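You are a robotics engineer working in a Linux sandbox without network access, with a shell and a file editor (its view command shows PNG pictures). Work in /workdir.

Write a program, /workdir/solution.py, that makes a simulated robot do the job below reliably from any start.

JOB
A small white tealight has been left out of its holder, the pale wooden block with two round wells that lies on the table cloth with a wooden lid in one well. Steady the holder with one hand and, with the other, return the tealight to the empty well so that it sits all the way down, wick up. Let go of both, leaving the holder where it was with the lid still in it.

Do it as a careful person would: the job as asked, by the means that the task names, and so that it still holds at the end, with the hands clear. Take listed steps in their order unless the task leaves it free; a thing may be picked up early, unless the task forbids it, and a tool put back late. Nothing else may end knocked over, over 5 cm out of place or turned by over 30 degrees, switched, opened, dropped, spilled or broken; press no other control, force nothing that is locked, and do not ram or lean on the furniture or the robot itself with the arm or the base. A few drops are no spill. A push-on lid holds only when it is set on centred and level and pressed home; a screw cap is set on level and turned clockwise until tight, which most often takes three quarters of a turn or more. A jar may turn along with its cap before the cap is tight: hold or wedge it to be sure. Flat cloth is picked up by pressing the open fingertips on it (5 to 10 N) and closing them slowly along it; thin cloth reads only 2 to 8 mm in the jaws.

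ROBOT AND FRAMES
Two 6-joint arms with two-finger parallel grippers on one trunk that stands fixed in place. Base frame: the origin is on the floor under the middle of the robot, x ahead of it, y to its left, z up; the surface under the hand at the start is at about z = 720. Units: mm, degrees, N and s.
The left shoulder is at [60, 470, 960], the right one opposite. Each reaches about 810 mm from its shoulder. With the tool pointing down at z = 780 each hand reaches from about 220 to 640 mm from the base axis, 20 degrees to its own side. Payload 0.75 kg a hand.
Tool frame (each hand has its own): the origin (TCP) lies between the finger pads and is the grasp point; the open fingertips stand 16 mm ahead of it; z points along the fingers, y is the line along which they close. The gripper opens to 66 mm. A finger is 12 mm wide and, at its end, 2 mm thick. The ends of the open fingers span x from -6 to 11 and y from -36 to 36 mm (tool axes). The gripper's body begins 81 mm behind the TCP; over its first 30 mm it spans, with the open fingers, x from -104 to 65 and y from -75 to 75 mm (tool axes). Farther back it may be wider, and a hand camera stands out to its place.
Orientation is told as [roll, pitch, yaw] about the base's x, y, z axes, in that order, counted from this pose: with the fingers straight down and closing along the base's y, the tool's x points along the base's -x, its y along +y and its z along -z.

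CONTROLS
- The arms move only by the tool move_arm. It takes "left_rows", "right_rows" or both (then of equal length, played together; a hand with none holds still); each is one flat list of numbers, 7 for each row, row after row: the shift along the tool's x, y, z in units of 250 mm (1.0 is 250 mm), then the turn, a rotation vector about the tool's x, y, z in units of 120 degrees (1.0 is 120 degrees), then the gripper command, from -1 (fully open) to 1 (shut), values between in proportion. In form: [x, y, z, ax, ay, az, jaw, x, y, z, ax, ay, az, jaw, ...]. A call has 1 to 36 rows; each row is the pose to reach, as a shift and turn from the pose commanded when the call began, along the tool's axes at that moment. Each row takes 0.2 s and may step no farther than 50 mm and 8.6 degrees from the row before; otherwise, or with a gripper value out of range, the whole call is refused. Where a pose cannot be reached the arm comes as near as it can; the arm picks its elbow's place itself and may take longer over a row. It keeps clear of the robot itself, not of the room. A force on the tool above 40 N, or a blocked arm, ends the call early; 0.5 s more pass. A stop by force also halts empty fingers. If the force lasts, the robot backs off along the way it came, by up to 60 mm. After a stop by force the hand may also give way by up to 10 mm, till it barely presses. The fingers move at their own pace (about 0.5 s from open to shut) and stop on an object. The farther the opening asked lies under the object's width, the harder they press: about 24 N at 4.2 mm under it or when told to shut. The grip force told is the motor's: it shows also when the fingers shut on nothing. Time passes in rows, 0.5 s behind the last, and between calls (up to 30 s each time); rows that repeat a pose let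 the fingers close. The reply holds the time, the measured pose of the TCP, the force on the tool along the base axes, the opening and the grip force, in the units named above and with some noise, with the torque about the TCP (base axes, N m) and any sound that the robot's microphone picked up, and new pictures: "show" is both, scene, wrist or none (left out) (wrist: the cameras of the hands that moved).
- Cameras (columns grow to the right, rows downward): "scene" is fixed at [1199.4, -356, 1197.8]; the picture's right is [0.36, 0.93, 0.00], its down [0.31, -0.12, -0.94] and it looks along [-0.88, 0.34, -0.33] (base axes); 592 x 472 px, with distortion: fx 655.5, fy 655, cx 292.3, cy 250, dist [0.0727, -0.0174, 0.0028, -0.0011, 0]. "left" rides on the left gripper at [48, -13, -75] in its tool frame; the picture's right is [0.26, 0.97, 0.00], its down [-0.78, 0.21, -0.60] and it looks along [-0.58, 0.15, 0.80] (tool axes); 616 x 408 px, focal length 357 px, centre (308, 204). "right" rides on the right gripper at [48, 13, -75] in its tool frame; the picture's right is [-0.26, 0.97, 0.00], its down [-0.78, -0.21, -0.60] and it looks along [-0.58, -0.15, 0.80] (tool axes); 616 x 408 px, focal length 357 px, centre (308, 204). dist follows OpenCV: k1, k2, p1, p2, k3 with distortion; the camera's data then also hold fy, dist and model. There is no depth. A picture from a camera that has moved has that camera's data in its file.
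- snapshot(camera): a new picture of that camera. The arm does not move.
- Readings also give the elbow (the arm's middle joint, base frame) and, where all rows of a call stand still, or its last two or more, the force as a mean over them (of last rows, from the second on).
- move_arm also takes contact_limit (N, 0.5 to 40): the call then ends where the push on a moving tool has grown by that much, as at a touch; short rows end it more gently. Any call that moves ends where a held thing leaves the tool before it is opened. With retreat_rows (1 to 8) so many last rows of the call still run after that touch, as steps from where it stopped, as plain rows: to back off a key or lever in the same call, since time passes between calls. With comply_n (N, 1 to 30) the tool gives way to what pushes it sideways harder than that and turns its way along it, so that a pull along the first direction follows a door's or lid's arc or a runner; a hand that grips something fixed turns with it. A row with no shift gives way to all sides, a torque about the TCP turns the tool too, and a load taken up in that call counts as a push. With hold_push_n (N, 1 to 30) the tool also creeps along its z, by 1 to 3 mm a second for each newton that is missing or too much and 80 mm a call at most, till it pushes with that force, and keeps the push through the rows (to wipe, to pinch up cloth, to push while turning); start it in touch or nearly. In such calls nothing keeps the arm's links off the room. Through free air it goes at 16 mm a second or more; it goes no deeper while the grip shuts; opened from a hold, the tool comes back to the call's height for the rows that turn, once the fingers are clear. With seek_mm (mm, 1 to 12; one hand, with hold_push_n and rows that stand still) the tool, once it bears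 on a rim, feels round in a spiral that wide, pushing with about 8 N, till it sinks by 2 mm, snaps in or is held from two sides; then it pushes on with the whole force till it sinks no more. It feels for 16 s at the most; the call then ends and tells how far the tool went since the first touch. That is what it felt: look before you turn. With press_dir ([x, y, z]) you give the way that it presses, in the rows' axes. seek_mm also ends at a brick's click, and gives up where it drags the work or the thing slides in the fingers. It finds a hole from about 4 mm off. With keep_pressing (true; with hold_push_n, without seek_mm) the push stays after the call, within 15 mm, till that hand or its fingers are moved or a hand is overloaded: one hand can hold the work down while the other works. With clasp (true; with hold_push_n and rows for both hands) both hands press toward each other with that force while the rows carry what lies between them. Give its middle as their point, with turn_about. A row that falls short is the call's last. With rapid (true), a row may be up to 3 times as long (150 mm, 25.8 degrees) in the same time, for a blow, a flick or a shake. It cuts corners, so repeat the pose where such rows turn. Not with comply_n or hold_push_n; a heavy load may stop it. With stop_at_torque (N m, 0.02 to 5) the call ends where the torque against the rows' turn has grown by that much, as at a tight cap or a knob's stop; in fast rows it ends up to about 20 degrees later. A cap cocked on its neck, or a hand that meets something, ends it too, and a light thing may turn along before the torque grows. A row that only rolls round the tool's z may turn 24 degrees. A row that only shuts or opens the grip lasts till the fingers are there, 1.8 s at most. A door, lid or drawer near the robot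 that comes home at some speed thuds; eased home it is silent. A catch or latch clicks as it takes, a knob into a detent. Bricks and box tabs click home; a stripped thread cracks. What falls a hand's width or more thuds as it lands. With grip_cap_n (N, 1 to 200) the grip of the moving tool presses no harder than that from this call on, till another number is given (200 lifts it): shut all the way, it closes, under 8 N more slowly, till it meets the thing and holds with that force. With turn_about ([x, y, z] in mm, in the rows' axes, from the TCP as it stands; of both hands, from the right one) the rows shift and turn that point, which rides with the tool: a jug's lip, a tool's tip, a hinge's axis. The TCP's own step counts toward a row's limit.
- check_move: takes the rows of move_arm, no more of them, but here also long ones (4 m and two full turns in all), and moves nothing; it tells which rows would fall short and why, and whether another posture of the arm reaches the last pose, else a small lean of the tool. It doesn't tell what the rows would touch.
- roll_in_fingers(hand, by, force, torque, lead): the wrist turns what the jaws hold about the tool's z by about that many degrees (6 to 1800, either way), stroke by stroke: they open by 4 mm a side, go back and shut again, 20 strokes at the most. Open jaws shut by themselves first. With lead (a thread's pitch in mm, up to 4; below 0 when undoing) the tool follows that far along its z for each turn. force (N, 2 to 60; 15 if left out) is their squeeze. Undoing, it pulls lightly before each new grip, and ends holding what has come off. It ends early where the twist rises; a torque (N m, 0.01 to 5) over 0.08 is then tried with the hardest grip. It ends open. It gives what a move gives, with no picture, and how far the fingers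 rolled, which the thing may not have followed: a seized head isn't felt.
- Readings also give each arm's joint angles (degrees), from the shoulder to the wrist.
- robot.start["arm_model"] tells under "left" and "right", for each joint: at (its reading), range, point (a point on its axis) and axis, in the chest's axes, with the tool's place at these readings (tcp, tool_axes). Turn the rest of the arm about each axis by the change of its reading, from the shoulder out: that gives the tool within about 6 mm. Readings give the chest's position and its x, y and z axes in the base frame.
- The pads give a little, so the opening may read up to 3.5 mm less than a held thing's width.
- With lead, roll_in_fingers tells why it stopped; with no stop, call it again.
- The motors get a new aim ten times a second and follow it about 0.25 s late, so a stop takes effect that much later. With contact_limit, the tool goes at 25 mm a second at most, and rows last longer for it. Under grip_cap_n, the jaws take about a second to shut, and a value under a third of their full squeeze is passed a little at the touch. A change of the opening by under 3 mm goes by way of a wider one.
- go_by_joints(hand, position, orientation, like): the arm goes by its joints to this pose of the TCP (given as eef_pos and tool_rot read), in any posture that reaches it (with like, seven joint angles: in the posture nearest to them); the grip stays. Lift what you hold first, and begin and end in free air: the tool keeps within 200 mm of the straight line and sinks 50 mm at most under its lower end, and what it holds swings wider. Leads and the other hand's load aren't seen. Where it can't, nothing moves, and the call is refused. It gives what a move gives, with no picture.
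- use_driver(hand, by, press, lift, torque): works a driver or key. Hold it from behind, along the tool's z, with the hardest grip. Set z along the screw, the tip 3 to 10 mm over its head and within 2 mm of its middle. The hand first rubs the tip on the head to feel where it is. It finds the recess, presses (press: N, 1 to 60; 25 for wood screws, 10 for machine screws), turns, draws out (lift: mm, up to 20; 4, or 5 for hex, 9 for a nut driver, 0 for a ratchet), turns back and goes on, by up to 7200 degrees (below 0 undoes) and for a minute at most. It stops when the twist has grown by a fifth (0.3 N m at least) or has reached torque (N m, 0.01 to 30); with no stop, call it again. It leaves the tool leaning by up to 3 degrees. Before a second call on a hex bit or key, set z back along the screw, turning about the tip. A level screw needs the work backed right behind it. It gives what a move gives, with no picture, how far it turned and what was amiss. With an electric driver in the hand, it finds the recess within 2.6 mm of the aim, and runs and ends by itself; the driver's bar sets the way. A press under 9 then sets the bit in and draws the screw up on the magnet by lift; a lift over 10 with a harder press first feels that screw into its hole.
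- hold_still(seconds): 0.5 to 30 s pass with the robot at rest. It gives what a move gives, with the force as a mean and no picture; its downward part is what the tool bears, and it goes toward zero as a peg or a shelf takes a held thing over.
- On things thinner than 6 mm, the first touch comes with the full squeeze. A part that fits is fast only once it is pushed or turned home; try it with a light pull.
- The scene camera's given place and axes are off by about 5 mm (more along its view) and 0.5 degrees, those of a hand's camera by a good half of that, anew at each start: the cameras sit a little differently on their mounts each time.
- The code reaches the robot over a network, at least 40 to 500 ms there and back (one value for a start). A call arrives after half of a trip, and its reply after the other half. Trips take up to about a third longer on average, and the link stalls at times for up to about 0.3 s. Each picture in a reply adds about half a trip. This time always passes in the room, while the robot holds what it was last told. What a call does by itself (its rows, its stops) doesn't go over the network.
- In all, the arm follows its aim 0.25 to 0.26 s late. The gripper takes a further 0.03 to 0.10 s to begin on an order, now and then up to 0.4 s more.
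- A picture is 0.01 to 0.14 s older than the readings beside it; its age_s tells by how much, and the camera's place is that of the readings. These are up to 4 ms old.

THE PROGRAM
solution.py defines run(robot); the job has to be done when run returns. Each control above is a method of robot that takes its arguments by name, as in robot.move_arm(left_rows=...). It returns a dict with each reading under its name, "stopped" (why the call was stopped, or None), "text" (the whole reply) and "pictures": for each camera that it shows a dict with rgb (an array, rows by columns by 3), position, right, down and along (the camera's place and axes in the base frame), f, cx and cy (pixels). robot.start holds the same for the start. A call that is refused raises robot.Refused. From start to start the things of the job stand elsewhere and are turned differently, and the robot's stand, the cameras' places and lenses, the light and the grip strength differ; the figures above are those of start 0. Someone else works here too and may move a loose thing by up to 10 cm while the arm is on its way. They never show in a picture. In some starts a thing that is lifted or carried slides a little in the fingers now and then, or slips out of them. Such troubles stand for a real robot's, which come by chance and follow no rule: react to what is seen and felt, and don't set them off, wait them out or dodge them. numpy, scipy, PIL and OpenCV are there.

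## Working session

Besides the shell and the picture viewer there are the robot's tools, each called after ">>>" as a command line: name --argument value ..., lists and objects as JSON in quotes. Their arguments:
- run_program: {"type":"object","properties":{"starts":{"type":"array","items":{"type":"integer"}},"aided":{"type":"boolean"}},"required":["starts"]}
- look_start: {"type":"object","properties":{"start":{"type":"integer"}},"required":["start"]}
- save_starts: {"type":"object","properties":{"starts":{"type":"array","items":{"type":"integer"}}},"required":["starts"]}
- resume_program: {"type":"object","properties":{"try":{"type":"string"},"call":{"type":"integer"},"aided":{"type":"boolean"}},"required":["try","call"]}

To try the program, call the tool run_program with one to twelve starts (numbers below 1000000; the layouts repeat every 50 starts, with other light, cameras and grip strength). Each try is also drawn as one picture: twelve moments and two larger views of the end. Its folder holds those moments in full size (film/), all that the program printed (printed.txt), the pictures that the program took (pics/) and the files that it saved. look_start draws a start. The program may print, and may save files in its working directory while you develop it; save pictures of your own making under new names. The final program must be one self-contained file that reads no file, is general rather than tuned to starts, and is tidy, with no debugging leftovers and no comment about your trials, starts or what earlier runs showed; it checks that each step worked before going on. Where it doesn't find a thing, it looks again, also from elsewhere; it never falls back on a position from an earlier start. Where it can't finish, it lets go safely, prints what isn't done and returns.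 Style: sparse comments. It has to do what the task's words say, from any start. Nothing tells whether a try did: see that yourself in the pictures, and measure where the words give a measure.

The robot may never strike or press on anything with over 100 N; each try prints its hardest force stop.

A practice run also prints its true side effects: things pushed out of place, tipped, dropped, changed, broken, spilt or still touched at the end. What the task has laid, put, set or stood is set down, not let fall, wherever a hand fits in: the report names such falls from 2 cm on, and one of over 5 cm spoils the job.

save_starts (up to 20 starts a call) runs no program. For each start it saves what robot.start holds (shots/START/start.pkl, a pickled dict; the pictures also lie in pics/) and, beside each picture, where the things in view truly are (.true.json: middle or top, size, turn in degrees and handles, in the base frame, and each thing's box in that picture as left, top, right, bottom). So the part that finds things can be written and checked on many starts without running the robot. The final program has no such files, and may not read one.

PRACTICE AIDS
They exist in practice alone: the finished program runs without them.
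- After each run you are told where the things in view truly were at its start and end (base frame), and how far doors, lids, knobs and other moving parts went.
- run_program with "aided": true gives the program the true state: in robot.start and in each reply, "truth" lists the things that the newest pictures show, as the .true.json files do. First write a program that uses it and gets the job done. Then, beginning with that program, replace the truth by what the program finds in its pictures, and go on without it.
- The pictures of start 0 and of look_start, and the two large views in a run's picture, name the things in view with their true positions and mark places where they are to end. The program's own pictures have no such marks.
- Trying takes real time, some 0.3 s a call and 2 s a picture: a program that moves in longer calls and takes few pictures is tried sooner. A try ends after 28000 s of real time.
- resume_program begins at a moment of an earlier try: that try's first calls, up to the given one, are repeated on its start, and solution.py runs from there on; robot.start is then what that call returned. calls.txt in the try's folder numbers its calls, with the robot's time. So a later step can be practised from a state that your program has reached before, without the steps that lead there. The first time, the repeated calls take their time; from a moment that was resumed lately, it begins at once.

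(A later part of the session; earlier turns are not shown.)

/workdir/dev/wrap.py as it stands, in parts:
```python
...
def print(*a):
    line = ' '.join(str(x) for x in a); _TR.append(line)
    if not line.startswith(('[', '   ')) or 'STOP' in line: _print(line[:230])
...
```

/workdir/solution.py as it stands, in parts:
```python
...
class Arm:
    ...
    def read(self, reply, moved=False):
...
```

```bash
cd /workdir && cat dev/act.py | head -520
```

```text
DOWN = np.diag([-1.0, 1.0, -1.0])
JOINTS = [0, 1, 3, 4, 5, 6]
PLAY = np.array([0.13, 1.25, 0.35, 0.12, 0.22, 0.08])  # half of each joint's friction dead band, degrees
REST = np.array([0, 0.2, 0, 0, 0, 0])  # aims within the dead band, bearing down a little
OPEN, SQUEEZE = 66.0, 22.0
MOST_TRIES = 16
HAND_LENGTH, MOST_ROLL = 200.0, 120.0
# Shoulder to wrist: the more an arm is stretched, the more its joints' friction reads as a collision.
EASY_REACH, LONG_REACH, FULL_REACH = 547.0, 572.0, 595.0
TIP = np.array([8.4, 0, 16.25])  # the fingertips' lower corner in the tool frame
EYE = np.array([48.0, 0, -75])
LOW_CARRY, HIGH_CARRY, SURVEY_HEIGHT = 16.0, 30.0, 250.0  # the high carry clears a tealight
CUP_GRIP = np.array([-3.0, 0, -8.5])
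LEAST_TILT, MOST_TILT = 31.0, 45.0  # any steeper, and the hands meet; any flatter, and the well is hard to see
# The tealight's foot on its way to the well (outward, sideways, up): slanted, so that no joint turns back.
GLIDE = ((-8, 4, 16), (-5, 2.2, 10), (-2.6, 0.8, 5.5), (-1, 0, 2))

# A direct grip also serves for the well; any other only for moving the tealight to a handier place.
Grip = namedtuple('Grip', 'cost arm direct tilt swing opening')


def lean(tilt):
    """Tool axes with the fingers tilted from straight down toward +x, closing level."""
    return turn(-tilt * EY) @ DOWN


# A hold on the holder, in its frame: the fingertips' place, the tool's axes and the way back to the first look.
Hold = namedtuple('Hold', 'point axes back')
STEADY = Hold(np.array([-27.0, 0, -20]), lean(54), np.array([-80.0, 0, 70]))
CARRY = [Hold(R @ [15, 0, -20], R @ lean(-15), R @ [-20, 0, 100]) for R in (np.eye(3), turn(180 * UP))]


def hold_pose(hold, holder):
    R = holder.R @ hold.axes
    return holder.t + holder.R @ hold.point - R @ TIP, R, holder.R


def spare_spot(holder):
    """Where the tealight may be stood for a new grip."""
    return holder.t + 65 * holder.R[:, 0] - 80 * EX


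def room_around(cloth, holder):
    """The bare cloth left round the holder, the steadying hand and the spare spot."""
    points = np.vstack([holder.t + np.arange(25, -176, -25)[:, None] * holder.R[:, 0], spare_spot(holder)])
    return (map_at(cloth, points) - np.r_[np.full(len(points) - 1, 33.0), CUP_R]).min()


def eased(length, least):
    """Shares of a way of so many full steps; they shrink toward its end, lest the arm overshoot."""
    left, shares = length, []
    while left > 1.01 * least:
        left -= np.clip(left / 2, least, 1)
        shares.append(1 - left / length)
    return shares + [1.0]


def room_to_trunk(p, R):
    """How far the gripper stays from the trunk's beam, which is set back above the table."""
    return p[0] - 72 * R[0, 2] - np.interp(p[2], (745, 810), (258, 236))


def hand_outline(opening):
    k = np.arange(0, 61, 4.0)[:, None]
    fingers = [[x, s * (opening / 2 + y), TIP[2]] + k * [dx, s * dy, -1]
               for s in (-1, 1) for x, dx in ((-1, -0.36), (TIP[0], 0.21)) for y, dy in ((0, 0.1), (1.6, 0.4))]
    body = np.linspace([65, -75, -81], [65, 75, -81], 11)
    camera = np.linspace([62, -34, -64], [62, 34, -64], 5)
    return np.vstack(fingers), np.vstack([body, camera])


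class Arm:
    """One arm: its readings, kinematics and the slack that friction leaves in its joints."""

    def __init__(self, name, start):
        self.name = name
        model, chest = start['arm_model'][name], np.array(start['chest position'], float)
        self.zero = np.array(model['at'])[JOINTS]
        self.points = np.array(model['point'])[JOINTS] + chest
        self.axes = unit(np.array(model['axis'])[JOINTS])
        self.tcp = np.array(model['tcp']) + chest
        self.tool = Rotation.from_matrix(np.array(model['tool_axes']).T).as_matrix()
        self.shoulder = self.points[1]
        self.slack = np.zeros(6)
        self.opening = OPEN
        self.mount = None
        self.q = self.zero
        self.read(start)
        self.side = np.sign(self.shoulder[1])
        self.home = np.array([self.p[0], self.side * max(self.side * self.p[1], 120), self.p[2]]), self.R

    def read(self, reply, moved=False):
        self.p = np.array(reply[self.name + '_eef_pos'], float)
        self.R = Rotation.from_euler('xyz', reply[self.name + '_tool_rot'], degrees=True).as_matrix() @ DOWN
        q = np.array(reply[self.name + '_joint angles'], float)[JOINTS]
        if not moved:
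            self.slack = np.clip(self.slack - (q - self.q), -PLAY, PLAY)
        self.q = q
        self.width = reply[self.name + '_gripper_width']

    def kinematics(self, q):
        """The tool's place and axes at these joint angles, and their Jacobian."""
        R, t, axes, points = np.eye(3), np.zeros(3), [], []
        for axis, point, angle in zip(self.axes, self.points, q - self.zero):
            axes.append(R @ axis)
            points.append(R @ point + t)
            step = turn(axis * angle)
            t, R = t + R @ (point - step @ point), R @ step
        p = R @ self.tcp + t
        return p, R @ self.tool, np.vstack([np.radians(np.cross(axes, p - np.array(points))).T, np.transpose(axes)])

    def jacobian(self, q):
        return self.kinematics(q)[2]

    def posture(self, goal, goal_axes):
        """Joint angles for a pose; of the wrist's two ways to it, one that keeps the forearm off its stops."""
        q, hold = self.q, np.diag([0, 0, 0, 2e-4, 0, 0])
        for _ in range(40):
            p, R, J = self.kinematics(q)
            miss = np.r_[goal - p, turn_of(goal_axes @ R.T)]
            dq = np.linalg.solve(J.T @ J + hold + 1e-3 * np.eye(6), J.T @ miss + hold @ (self.q - q))
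            q = q + dq / max(abs(dq).max() / 15, 1)
            if abs(dq).max() < 0.01:
                break
        if abs(q[3]) > MOST_ROLL:
            q = q + [0, 0, 0, 180, -2 * q[4], 180]
        return (q + 180) % 360 - 180

    def outward(self, point):
        return unit((point - self.shoulder) * [1, 1, 0])

    def aim(self, point, axis, axis_in_tool, swing=0.0):
        """Tool axes that lay an axis of the tool along a given one, the fingers pointing away from the shoulder."""
        way = turn(swing * UP) @ self.outward(point)
        along, up = axis @ way, axis[2]
        tilt = np.arccos(np.clip(-axis_in_tool[2] / np.hypot(along, up), -1, 1)) - np.arctan2(along, up)
        fingers = np.sin(tilt) * way - np.cos(tilt) * UP
        return Rotation.align_vectors([axis, fingers], [axis_in_tool, UP])[0].as_matrix()

    def stretch(self, p, R):
        return np.linalg.norm(p - HAND_LENGTH * R[:, 2] - self.shoulder)

    def strain(self, p, R):
        """By how much a pose lies beyond easy reach or too near the trunk."""
        return max(self.stretch(p, R) - EASY_REACH, -room_to_trunk(p, R), 0)

    def lookout(self, point, back, up):
        """A pose behind and above a point from which the hand's camera sees it."""
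        poses = []
        for swing in self.side * np.array([0, -20, -40, -60]):
            p = point - back * turn(swing * UP) @ self.outward(point) + up * UP
            poses += [(p, self.aim(point, UP, lean(tilt)[2], swing)) for tilt in np.arange(LEAST_TILT, 56, 2)]
        return min(poses, key=lambda pose: self.strain(*pose))

    def overlook(self, x, y, yaw):
        """A high pose on the arm's own side from which the hand's camera looks steeply down and inward."""
        return np.array([x, self.side * y, TABLE_Z + SURVEY_HEIGHT]), turn(-self.side * yaw * UP) @ lean(-15)

    def path_to(self, goal, goal_axes, step):
        """Steps on a straight line, the wrist's joints turning evenly: place, axes, Jacobian and joint rates."""
        q, (p0, R0, J) = self.q, self.kinematics(self.q)
        excess = max(self.stretch(goal, goal_axes) - FULL_REACH, 0)
        shift = goal - self.p - excess * unit(goal - HAND_LENGTH * goal_axes[:, 2] - self.shoulder)
        spin = goal_axes @ self.R.T
        twist = (self.posture(p0 + shift, spin @ R0) - q)[3:]
        length = max(np.linalg.norm(shift) / step, np.linalg.norm(turn_of(spin)) / 5.5, abs(twist).max() / 15)
        done = 0.0
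        for share in eased(length, min(2 / step, 1)):
            before, q = q, np.r_[q[:3], self.q[3:] + share * twist]
            for _ in range(4):
                p, R, J = self.kinematics(q)
                q[:3] += np.clip(np.linalg.lstsq(J[:3, :3], p0 + share * shift - p, rcond=1e-3)[0], -15, 15)
            yield self.p + share * shift, R @ R0.T @ self.R, J, (q - before) / (share - done)
            done = share

    def rows_to(self, goal, goal_axes, step):
        """Rows for that path; each joint's aim leads it by its dead band."""
        def commanded(p, R, J):
            lead = J @ self.slack
            return p + lead[:3], turn(lead[3:]) @ R

        here = self.p, self.R, self.jacobian(self.q)
        (p0, R0), poses = commanded(*here), []
        for p, R, J, rates in self.path_to(goal, goal_axes, step):
            levers = np.maximum(np.linalg.norm(J[:3], axis=0), 1.2)
            play = PLAY * [1, min(levers[1] / 11, 1.15), 1, 1, 1, 1]
            self.slack = np.where(abs(rates) * levers > 0.35, np.sign(rates) * play, self.slack)
            if not poses:
                poses.append(commanded(*here))
            poses.append(commanded(p, R, J))
        rows = [np.zeros(6)]
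        for p, R in poses:
            row = np.r_[R0.T @ (p - p0), turn_of(R0.T @ R)]
            gap = row - rows[-1]
            parts = int(max(np.linalg.norm(gap[:3]) / 48, np.linalg.norm(gap[3:]) / 8.2)) + 1
            rows += list(np.linspace(rows[-1], row, parts + 1)[1:])
        return rows[1:]

    def rows_to_rest(self):
        """Takes the lead off the joints, which would otherwise creep on."""
        change = self.jacobian(self.q) @ (REST - self.slack)
        self.slack = REST.copy()
        return [np.r_[change[:3] @ self.R, change[3:] @ self.R]] * 3

    def encode(self, rows):
        jaw = np.clip(1 - 2 * self.opening / OPEN, -1, 1)
        return [float(v) for row in rows for v in (*(row[:3] / 250), *(row[3:] / 120), jaw)]


class Setback(Exception):
    """A step did not work out; the job goes on from what is then seen."""


class Job:
    def __init__(self, robot):
        self.robot, self.pictures = robot, dict(robot.start['pictures'])
        self.arms = [Arm(name, robot.start) for name in ('left', 'right')]
        self.picker, self.steadier = self.arms
        self.axis = None  # from the lid's well toward the empty one
        self.holder = self.cup = None  # where each was last seen
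        self.holder_by = {}  # each hand sees the holder a little elsewhere
        self.holder_origin = None  # as the picker first saw it
        self.own_place = None  # of a holder that had to be moved, as the moving hand saw it
        self.holder_lost, self.steadying = True, False
        self.lifter = self.landing_z = None  # the hand that carries the holder, and its height when that stands
        self.parting_view = None  # of the holder, as that hand let go
        self.carrier = self.in_hand = None
        self.table_z = TABLE_Z  # as the carrier reads it
        self.failed_grips = []  # since the last one that held

    # Moving and looking

    def send(self, arm, rows, look=False, **options):
        if look:
            options['show'] = 'wrist'
        try:
            reply = self.robot.move_arm(**{arm.name + '_rows': arm.encode(rows)}, **options)
        except self.robot.Refused as refusal:
            raise Setback(f'a move of the {arm.name} hand was refused: {refusal}') from refusal
        for each in self.arms:
            each.read(reply, each is arm)
        self.pictures.update(reply['pictures'])
        if reply['stopped']:
            arm.slack[:] = 0
            if 'left the tool' in reply['stopped'] and arm is self.carrier:
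                self.lose_cup()
            raise Setback(f'the {arm.name} hand was stopped: {reply["stopped"]}')
        return 'out of reach' not in reply['text']

    def go(self, arm, p, R, step=25.0, look=False):
        for _ in range(4):
            rows = arm.rows_to(p, R, step)
            if self.send(arm, (rows + rows[-1:])[:36], look) and len(rows) <= 36:
                break
            step = min(1.5 * step, 40)
        if np.linalg.norm(arm.p - p) > 45:
            raise Setback(f'the {arm.name} hand does not get where it is sent')

    def rise(self, arm, by, step=10.0):
        """Straight up; a hand that was pressing spends the first of its way on easing off."""
        goal = arm.p + by * UP
        for _ in range(3):
            self.go(arm, goal, arm.R, step)
            if arm.p[2] > goal[2] - 8:
                break

    def go_home(self, arm):
        if np.linalg.norm(arm.p - arm.home[0]) > 30:
            self.go(arm, *arm.home, step=35)

    def set_jaws(self, arm, opening, look=False):
        arm.opening = opening
        self.send(arm, arm.rows_to_rest(), look, grip_cap_n=SQUEEZE)

    def release(self, arm, opening):
        for _ in range(3):
            self.set_jaws(arm, opening)
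            if arm.width > opening - 4:
                return
        raise Setback(f'the {arm.name} fingers do not open')

    def view(self, arm):
        return View(self.pictures[arm.name], arm.mount)

    def fresh_view(self, camera, mount=None):
        self.pictures.update(self.robot.snapshot(camera=camera)['pictures'])
        return View(self.pictures[camera], mount)

    def calibrate(self):
        for arm in self.arms:
            for _ in range(3):
                shift, rotation, support = fit_mount(self.pictures[arm.name], arm.p, arm.R)
                if support > 0.8:
                    arm.mount = shift, rotation
                    break
                self.go(arm, arm.p - 40 * UP, arm.R, look=True)

    def views_around(self):
        """The scene as it is, then with the hands out of the way, then from either hand at several places."""
        yield self.fresh_view('scene')
        self.let_go_of_holder()
        for arm in self.arms:
            self.go_home(arm)
        yield self.fresh_view('scene')
        for arm in self.arms:
            self.go(arm, *arm.overlook(235, 350, 40), look=True)
            yield self.view(arm)
            self.go_home(arm)
        for arm in self.arms:
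            for x, y in ((330, 130), (500, 130), (470, -20), (320, -40)):
                self.go(arm, *arm.lookout(np.array([x, arm.side * y, TABLE_Z]), 90, 150), look=True)
                yield self.view(arm)
            self.go_home(arm)

    def find(self, search, name):
        for view in self.views_around():
            fit = search(view)
            if fit:
                return fit
        raise Setback(f'the {name} is nowhere to be seen')

    def sight(self, arm, point, search):
        for back, up in ((70, 75), (125, 115)):
            self.go(arm, *arm.lookout(point, back, up), look=True)
            fit = search(self.view(arm))
            if fit:
                return fit
        return None

    def close_in(self, arm, fit, grip_pose, follow, offsets, tolerance, name):
        """Brings the open hand to its grip in steps, with a look after each."""
        offsets = offsets + [(0, 0, 0)] * 6
        for offset in offsets:
            p, R, frame = grip_pose(fit)
            self.go(arm, p + frame @ offset, R, step=12, look=True)
            if offset is not offsets[0] and np.linalg.norm(arm.p - p - frame @ offset) > 9:
                raise Setback(f'something hinders the hand on its way to the {name}')
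            before, fit = fit, follow(self.view(arm), fit)
            if fit is None or np.linalg.norm(fit.t - before.t) > (20 if offset is offsets[0] else 7):
                raise Setback(f'the {name} is no longer where it was')
            p, R, frame = grip_pose(fit)
            if not any(offset) and (abs((arm.p - p) @ frame) < tolerance).all():
                return fit
        raise Setback(f'the hand does not get round the {name}')

    # The holder

    def search_holder(self, view):
        """The holder with its x toward the empty well."""
        fit = search_holder(view)
        if fit is None:
            return None
        side = empty_side(view, fit) if self.axis is None else self.axis @ fit.R[:, 0]
        if abs(side) < 0.08:
            return None
        return fit if side > 0 else fit._replace(R=fit.R @ turn(180 * UP))

    def locate_holder(self):
        if not self.holder_lost:
            return
        self.holder = self.find(self.search_holder, 'holder')
        self.holder_lost, self.holder_by = False, {}
        self.cup = self.cup or search_cup(View(self.pictures['scene']))
        if self.axis is None:
            self.axis = self.holder.R[:, 0]
            self.steadier, self.picker = sorted(self.arms, key=lambda arm: arm.shoulder @ self.axis)

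    def grip_holder(self, arm, hold):
        arm.opening, self.holder_lost = OPEN, True
        p, R, frame = hold_pose(hold, self.holder)
        self.go(arm, p + frame @ hold.back, R, look=True)
        fit = self.search_holder(self.view(arm))
        if fit is None or np.linalg.norm(fit.t - self.holder.t) > 55:
            raise Setback('the holder is not where it was seen')
        fit = self.close_in(arm, fit, partial(hold_pose, hold), follow_holder, [0.53 * hold.back, 0.2 * hold.back],
                            (5, 3, 4), 'holder')
        self.set_jaws(arm, 0)
        if abs(arm.width - BLOCK[1]) > 4:
            raise Setback('the fingers missed the holder')
        return fit

    def steady_holder(self):
        self.holder = self.holder_by[self.steadier] = self.grip_holder(self.steadier, STEADY)
        self.axis, self.holder_lost, self.steadying = self.holder.R[:, 0], False, True

    def let_go_of_holder(self):
        arm = self.steadier
        if self.steadying:
            self.steadying = False
            self.release(arm, OPEN)
            self.go(arm, arm.p - 25 * self.axis + 45 * UP, arm.R, step=10)
            self.go(arm, arm.p - 70 * self.axis + 70 * UP, arm.R)

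    def inspect_holder(self):
        """Looks into the well from close by."""
        arm = self.picker
        arm.opening = OPEN
        for known in (self.holder_by.get(arm), None):
            fit = known or self.sight(arm, well_of(self.holder), self.search_holder)
            if fit:
                self.go(arm, *arm.lookout(well_of(fit), 31, 46), look=True)
                view = self.view(arm)
                fit = best_of(fit_model(view, holder_edges, fit.R, fit.t, stiffness(5, 2, 2), slide)
                              for slide in (0, 30))
                if fit.support > 0.45:
                    self.holder_by[arm], self.holder_origin = fit, self.holder_origin or fit
                    return view, fit
        self.holder_lost = not self.steadying
        raise Setback('the well cannot be made out')

    # A holder that only one hand reaches

    def work_strain(self, holder):
        over_well = Fit(holder.R, well_of(holder) + CUP_H * UP)
        return max(self.steadier.strain(*hold_pose(STEADY, holder)[:2]),
                   self.picker.strain(*self.cup_grip(self.picker, over_well, MOST_TILT, 0)[:2]))

    def carry_plan(self, goal):
        """The least strain with which the holder is carried to a pose, and the hand and hold for that."""
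        plans = [(max(arm.strain(*hold_pose(hold, fit)[:2]) for fit in (self.holder, goal)), arm, hold)
                 for arm in self.arms for hold in CARRY]
        return min(plans, key=lambda plan: plan[0])

    def find_work_place(self):
        """A pose on bare cloth in which both hands reach the holder."""
        arm = self.steadier
        places = [Fit(turn(-90 * arm.side * UP), np.array([x, y, TABLE_Z + BLOCK[2]]))
                  for x in range(340, 481, 10) for y in range(-160, 161, 10)]
        places = [fit for fit in places if self.work_strain(fit) < 5 and self.carry_plan(fit)[0] < 20]
        self.go_home(self.picker)
        for x in (400, 450, 350):
            self.go(arm, *arm.overlook(x, 330, 90), look=True)
            room = partial(room_around, free_cloth(self.view(arm)))
            if free := [fit for fit in places if room(fit) > 0]:
                return min(free, key=lambda fit: self.carry_plan(fit)[0] / 2 - min(room(fit), 30)
                           + np.linalg.norm(fit.t - self.picker.shoulder) / 5)
        raise Setback('there is no free place where both hands reach the holder')

    def stand_holder(self):
        arm, self.lifter = self.lifter, None
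        try:
            for height in (4, -1.5):
                if arm.width > BLOCK[1] - 8:
                    self.go(arm, np.r_[arm.p[:2], self.landing_z + height], arm.R, step=5)
        finally:
            self.release(arm, OPEN)

    def move_holder(self, goal, height):
        """Carries the holder to a pose, at that height over the cloth."""
        _, arm, hold = self.carry_plan(goal)
        self.let_go_of_holder()
        for other in self.arms:
            if other is not arm:
                self.go_home(other)
        start = self.grip_holder(arm, hold)
        own = self.own_place = self.own_place or start
        goal = Fit(own.R @ turn(turn_of(own.R.T @ goal.R) * UP), np.r_[goal.t[:2], own.t[2]])
        R, t = arm.R.T @ start.R, (start.t - arm.p) @ arm.R
        self.lifter, self.landing_z, gripped_at = arm, (goal.t - goal.R @ R.T @ t)[2], t
        for share in (0, 0, 1 / 3, 2 / 3, 1):
            axes = turn(share * turn_of(goal.R @ start.R.T)) @ start.R @ R.T
            self.go(arm, start.t + share * (goal.t - start.t) + height * UP - axes @ t, axes, step=12, look=True)
            if arm.width < BLOCK[1] - 8:
                raise Setback('the holder has slipped out')
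            if held := follow_holder(self.view(arm), Fit(arm.R @ R, arm.p + arm.R @ t)):
                R, t = arm.R.T @ held.R, (held.t - arm.p) @ arm.R
                self.landing_z = (goal.t - goal.R @ R.T @ t)[2]
            if np.linalg.norm(t - gripped_at) > 8:
                raise Setback('the holder slides in the fingers')
        self.stand_holder()
        self.parting_view = self.fresh_view(arm.name, arm.mount)
        fit = follow_holder(self.parting_view, Fit(arm.R @ R, arm.p + arm.R @ t))
        self.go(arm, arm.p + goal.R @ hold.back, arm.R, step=10)
        self.go_home(arm)
        if fit is None:
            raise Setback('the holder cannot be made out where it was put')
        self.holder, self.axis, self.holder_by, self.holder_lost = fit, fit.R[:, 0], {}, False

    # The tealight

    def cup_grip(self, arm, cup, tilt, swing):
        R = arm.aim(cup.t, cup.R[:, 2], lean(tilt)[2], swing)
        frame = R @ lean(tilt).T
        return cup.t + frame @ CUP_GRIP - R @ TIP, R, frame

    def grips(self, arm, cup, distance):
        """Every grip of this hand that is in reach, with what speaks against it."""
        holder = self.holder_by[self.picker]
        over_well = Fit(holder.R, well_of(holder) + CUP_H * UP)
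        for tilt in (7, 15, 23, *range(31, 54, 2)):
            later = arm.stretch(*self.cup_grip(arm, over_well, tilt, 0)[:2])
            for swing in range(-75, 76, 15):
                p, R, frame = self.cup_grip(arm, cup, tilt, swing)
                stretch, room = arm.stretch(p, R), room_to_trunk(p, R)
                if stretch > FULL_REACH or room < 0:
                    continue
                direct = arm is self.picker and LEAST_TILT <= tilt <= MOST_TILT and max(stretch, later) < LONG_REACH
                sight = distance(np.linspace(cup.t - 10 * frame[:, 0], p + R @ EYE, 20)).min()
                cost = (abs(swing) / 30 + abs(tilt - LEAST_TILT) / 15 + (0 if direct else 3.5) + max(-sight, 0) / 3
                        + max(stretch - EASY_REACH, direct * later - EASY_REACH, 0) / 15 + max(15 - room, 0) / 8
                        + sum(0.5 + 0.7 * (grip.swing == swing) for grip in self.failed_grips if grip.arm is arm))
                for opening in (58, 48):
                    fingers, body = (distance(part @ R.T + p).min() for part in hand_outline(opening))
                    tight = max(8 - fingers, 0) / 2 + 1.5 * max(2 - fingers, 0) + (58 - opening) / 20
                    if body > 5:
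                        yield Grip(cost + tight, arm, direct, tilt, swing, opening)

    def plan_grip(self, cup):
        ground = Fit(cup.R, cup.t - (CUP_H + self.height_of(cup)) * cup.R[:, 2])
        distance = obstacles_near(self.view(self.picker), ground, self.holder_by[self.picker])
        grips = [grip for arm in self.arms for grip in self.grips(arm, cup, distance)]
        if not grips:
            raise Setback('the tealight is out of reach')
        return min(grips, key=lambda grip: grip.cost)

    def height_of(self, cup):
        """The height above the table of what the tealight stands on."""
        return BLOCK[2] if cup.t[2] > self.holder_by[self.picker].t[2] else 0.0
```

```bash
cd /workdir && cat dev/act.py | tail -n +520
```

```text
        return BLOCK[2] if cup.t[2] > self.holder_by[self.picker].t[2] else 0.0

    def make_way(self, cup, margin):
        """Lets go of the holder where that hand would hinder the other."""
        if (cup.t - well_of(self.holder_by[self.picker])) @ self.axis < -margin:
            self.let_go_of_holder()

    def sight_cup(self, arm):
        cup, self.cup = self.cup, None
        ground = TABLE_Z + self.height_of(cup)
        for _ in range(4):
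            self.make_way(cup, 20)
            guess, cup = cup, self.sight(arm, cup.t, lambda view: search_cup(view, ground))
            if cup is None:
                break
            if np.linalg.norm(cup.t - guess.t) < 40:
                self.cup = cup
                return cup
            self.failed_grips = []
        raise Setback('the tealight is not where it was seen')

    def pick_up(self, cup, grip):
        arm = grip.arm
        arm.opening = grip.opening
        cup = self.close_in(arm, cup, lambda fit: self.cup_grip(arm, fit, grip.tilt, grip.swing), follow_cup,
                            [(-32, 0, 42), (-12, 0, 20), (-3, 0, 7)], (2.5, 4, 2), 'tealight')
        self.set_jaws(arm, 0, look=True)
        if abs(arm.width - 2 * CUP_R + 1) > 3:
            raise Setback('the fingers missed the tealight')
        self.failed_grips = []
        self.carrier, self.in_hand = arm, Fit(arm.R.T @ cup.R, (cup.t - arm.p) @ arm.R)
        self.table_z = cup.t[2] - CUP_H - self.height_of(cup)
        self.see_in_hand()
        height = arm.p[2] + BLOCK[2] + 16 - self.height_of(cup)
        for _ in range(3):
            self.go(arm, np.r_[arm.p[:2], height], arm.R, step=10, look=True)
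            self.see_in_hand()
            if arm.p[2] > height - 5:
                return
        raise Setback('the tealight does not lift')

    def lose_cup(self):
        self.cup, self.carrier = Fit(np.eye(3), np.r_[self.carrier.p[:2], TABLE_Z + CUP_H]), None

    def see_in_hand(self):
        """Measures anew how the tealight sits in the fingers."""
        arm = self.carrier
        if arm.width < 2 * CUP_R - 8:
            self.lose_cup()
            raise Setback('the tealight has slipped out')
        view, R, t = self.view(arm), arm.R @ self.in_hand.R, arm.p + arm.R @ self.in_hand.t
        cup = fit_model(view, cup_edges, R, t, stiffness(3, 3, 20), slide=8)
        if cup.support < 0.8:
            others = [fit_model(view, cup_edges, turn(pitch * arm.R[:, 1]) @ R, t, stiffness(6, 6, 20), slide=36)
                      for pitch in (0, -12, 12)]
            best = best_of(others)
            cup = best if best.support > cup.support + 0.1 else cup
        if cup.support < 0.5:
            raise Setback('the tealight cannot be made out in the fingers')
        self.in_hand = Fit(arm.R.T @ cup.R, (cup.t - arm.p) @ arm.R)
        return view, cup

    def carry_pose(self, foot, axis):
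        """The hand's pose that puts the tealight's foot at a point and its wick along an axis."""
        arm, axis_in_tool = self.carrier, self.in_hand.R[:, 2]
        R = arm.aim(foot, axis, axis_in_tool)
        if np.linalg.norm(turn_of(R @ arm.R.T)) < 1.3:
            R = arm.R
        return foot - R @ (self.in_hand.t - CUP_H * axis_in_tool), R

    def check_grip(self):
        axis = self.in_hand.R[:, 2]
        below_fingers = (TIP - self.in_hand.t) @ axis + CUP_H
        tilt = np.degrees(np.arctan2(-axis[0], -axis[2]))
        if not (LEAST_TILT - 6 < tilt < MOST_TILT + 6 and abs(axis[1]) < 0.15 and below_fingers > 5):
            raise Setback('the tealight sits badly in the fingers')

    def set_down(self):
        """Stands the tealight on the cloth beside the holder."""
        arm = self.carrier
        holder = self.holder_by.get(arm, self.holder)
        up, axis = holder.R[:, 2], self.in_hand.R[:, 2]
        spot = np.r_[spare_spot(holder)[:2], self.table_z]
        tilt = np.clip(np.degrees(np.arctan2(-axis[0], -axis[2])), LEAST_TILT if self.steadying else 5, 53)
        R = arm.aim(spot, up, lean(tilt)[2])
        middle = R @ (self.in_hand.t - CUP_H / 2 * axis)
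        lowest = (np.vstack([cup_outline(self.in_hand), TIP]) @ R.T @ up).min()
        p = spot - middle + (middle @ up - lowest) * up
        self.go(arm, np.r_[arm.p[:2], max(arm.p[2], self.table_z + BLOCK[2] + 40)], arm.R, step=10)
        for height, step in ((BLOCK[2] + 15, 20), (8, 10), (-1, 3)):
            self.go(arm, p + height * up, R, step=step)
        self.carrier = None
        self.release(arm, 56)
        self.cup = Fit(np.eye(3), spot + CUP_H * UP)
        self.rise(arm, 70)
        if arm is self.steadier:
            self.go_home(arm)

    def fetch_cup(self):
        """Ends with the tealight in the picker; from an awkward place it is first moved to a handier one."""
        for _ in range(3):
            self.cup = self.cup or self.find(search_cup, 'tealight')
            cup = self.sight_cup(self.picker)
            grip = self.plan_grip(cup)
            self.failed_grips.append(grip)
            self.make_way(cup, 8 if grip.direct else -np.inf)
            if grip.arm is self.steadier:
                self.go_home(self.picker)
                seen, cup = cup, self.sight_cup(grip.arm)
                if np.linalg.norm(cup.t - seen.t) > 40:
                    self.go_home(grip.arm)
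                    continue
            self.pick_up(cup, grip)
            if grip.direct:
                return
            self.set_down()
        raise Setback('the tealight does not come within reach')

    def bring_over_well(self, offset, step=2.0):
        """Moves the tealight's foot to an offset from the well's mouth; returns where it then is, and its tilt."""
        arm = self.picker

        def well_frame(holder):
            side = unit(np.cross(holder.R[:, 2], arm.outward(holder.t)))
            return np.c_[np.cross(side, holder.R[:, 2]), side, holder.R[:, 2]]

        holder = self.holder_by[arm]
        self.check_grip()
        self.go(arm, *self.carry_pose(well_of(holder) + well_frame(holder) @ offset, holder.R[:, 2]), step, look=True)
        view, cup = self.see_in_hand()
        holder = fit_model(view.without(cup_outline(cup)), holder_edges, holder.R, holder.t, stiffness(3, 0.5, 0.5),
                           slide=14)
        if holder.support < 0.55:
            raise Setback('the well cannot be made out past the tealight')
        self.holder_by[arm] = holder
        foot = (cup.t - CUP_H * cup.R[:, 2] - well_of(holder)) @ well_frame(holder)
        return foot, angle_between(cup.R[:, 2], holder.R[:, 2])

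    def enter_well(self):
        """One glide into the well; true if the tealight then hangs upright inside it."""
        for offset in GLIDE[1:]:
            foot, _ = self.bring_over_well(offset)
        for _ in range(3):
            if -2 < foot[0] < 0.3 and abs(foot[1]) < 0.7:
                break
            foot, _ = self.bring_over_well(GLIDE[-1])
        depth = 2.0
        for _ in range(4):
            foot, tilt = self.bring_over_well((-0.3, 0, -depth), 1.5)
            if foot[2] < -4 or tilt > 4 or (foot[2] > -1 and np.hypot(*foot[:2]) > 1):
                break
            depth = 6.0 if foot[2] < -1 else 2.5
        return foot[2] < -4 and tilt < 4

    def insert(self):
        arm = self.picker
        for _ in range(6):
            for _ in range(3):
                if self.bring_over_well(GLIDE[0], 15)[0][2] > GLIDE[1][2] + 2:
                    break
            if self.enter_well():
                self.carrier = None
                self.release(arm, 50)
                self.rise(arm, 25, 8)
                return
            self.rise(arm, 14, 4)
        raise Setback('the tealight does not go into the well')

    def level_cup(self, cup):
        """Rocks a cocked tealight level with the shut fingertips, so that it sinks into the well."""
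        arm, holder = self.picker, self.holder_by[self.picker]
        up, R = holder.R[:, 2], arm.R
        hinge, tilt = unit(np.cross(up, cup.R[:, 2])), angle_between(up, cup.R[:, 2])
        spot = 13 * np.cross(up, hinge) + CUP_H / 2 * up
        path = [(tilt, 16), (tilt, 4), (tilt * 2 / 3, 0), (tilt / 3, 0), (0, 0), (0, -5), (0, -9)]
        self.set_jaws(arm, 0)
        for angle, clear in path:
            tip = well_of(holder) + 3 * up + turn(angle * hinge) @ (spot + clear * up)
            self.go(arm, tip - R @ TIP, R, step=8 if clear > 10 else 2.5)
        self.rise(arm, 30, 8)

    # The whole job

    def put_back(self, view, holder):
        """One go at seating the tealight, from what this view of the holder shows."""
        if not is_bare(view, holder):
            cup = search_cup(view, holder.t[2])
            if cup and abs((cup.t - holder.t) @ holder.R[:, 2] - CUP_H) < 6:
                self.cup = cup
            elif cup := search_cocked(view, holder):
                return self.level_cup(cup)
        self.fetch_cup()
        if not self.steadying:
            self.go(self.picker, *self.carry_pose(holder.t + holder.R @ [110, 0, 16], holder.R[:, 2]), step=15)
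            self.steady_holder()
        self.insert()

    def free_hands(self):
        """Sets down what is still carried and lifts the idle hands clear."""
        if self.lifter:
            self.stand_holder()
        if self.carrier and self.carrier.width > 2 * CUP_R - 8:
            self.set_down()
        self.carrier = None
        for arm in self.arms:
            if arm.p[2] < TABLE_Z + 85 and not (arm is self.steadier and self.steadying):
                self.set_jaws(arm, max(arm.opening, 56))
                self.rise(arm, TABLE_Z + 100 - arm.p[2])

    def persist(self, step, rounds):
        """Repeats a step while it meets a setback or asks for another round; returns the trouble if it never ends."""
        trouble = 'it does not stay so'
        for _ in range(rounds):
            try:
                self.free_hands()
                if not step():
                    return None
            except Setback as setback:
                trouble = str(setback)
                print('Looking again:', trouble)
        return trouble

    def bring_within_reach(self):
        self.locate_holder()
        if self.work_strain(self.holder) > 40:
            self.move_holder(self.find_work_place(), HIGH_CARRY)

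    def seat_cup(self):
        """Asks for another round till the tealight is seen seated in the released holder."""
        self.locate_holder()
        view, holder = self.inspect_holder()
        if not is_seated(view, holder):
            self.put_back(view, holder)
        elif self.steadying:
            self.let_go_of_holder()
        else:
            return False
        return True

    def return_holder(self, height):
        self.locate_holder()
        self.move_holder(self.own_place, height)
        if fault := misplacement(self.holder, self.own_place):
            raise Setback(fault)

    def work(self):
        """Returns what is not done."""
        self.persist(self.calibrate, 1)
        unseated, misplaced = self.persist(self.bring_within_reach, 6), None
        if not unseated:
            self.persist(self.steady_holder, 1)
            unseated = self.persist(self.seat_cup, MOST_TRIES)
        if self.own_place:
            misplaced = self.persist(partial(self.return_holder, HIGH_CARRY if unseated else LOW_CARRY), 6)
            if not (unseated or misplaced or is_seated(self.parting_view, self.holder, 6)):
                unseated = 'it has shifted on the way back'
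        elif self.picker in self.holder_by:
            misplaced = misplacement(self.holder_by[self.picker], self.holder_origin)
        return [f'{what} ({why})' for what, why in (('the tealight is not seen seated', unseated),
                                                    ('the holder is not at its place', misplaced)) if why]

    def withdraw(self):
        for step in (self.free_hands, self.let_go_of_holder, *(partial(self.go_home, arm) for arm in self.arms)):
            try:
                step()
            except Setback as setback:
                print('While letting go:', setback)


def run(robot):
    job = Job(robot)
    try:
        faults = job.work()
    finally:
        job.withdraw()
    print(f'Not done: {"; ".join(faults)}.' if faults else 'The tealight sits in its well.')
```

```bash
cd /workdir && cp solution.py dev/sol_040.py && python3 - <<'E'
import ast,re
src=open('solution.py').read()
t=ast.parse(src)
names=set()
for n in ast.walk(t):
    if isinstance(n,(ast.FunctionDef,ast.ClassDef)): names.add(n.name)
    if isinstance(n,ast.Name) and isinstance(n.ctx,ast.Store): names.add(n.id)
    if isinstance(n,ast.Attribute) and isinstance(n.ctx,ast.Store): names.add(n.attr)
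    if isinstance(n,ast.alias): names.add(n.asname or n.name)
    if isinstance(n,ast.arg): names.add(n.arg)
for n in sorted(names):
    if len(re.findall(r'\b'+re.escape(n)+r'\b',src))<2: print('once:',n)
print([l for l in src.splitlines() if 'open(' in l or 'truth' in l or 'pickle' in l])
E
md5sum solution.py
```

```text
once: run
[]
1850db3c9de9b956904ac45ce5538084  solution.py
```

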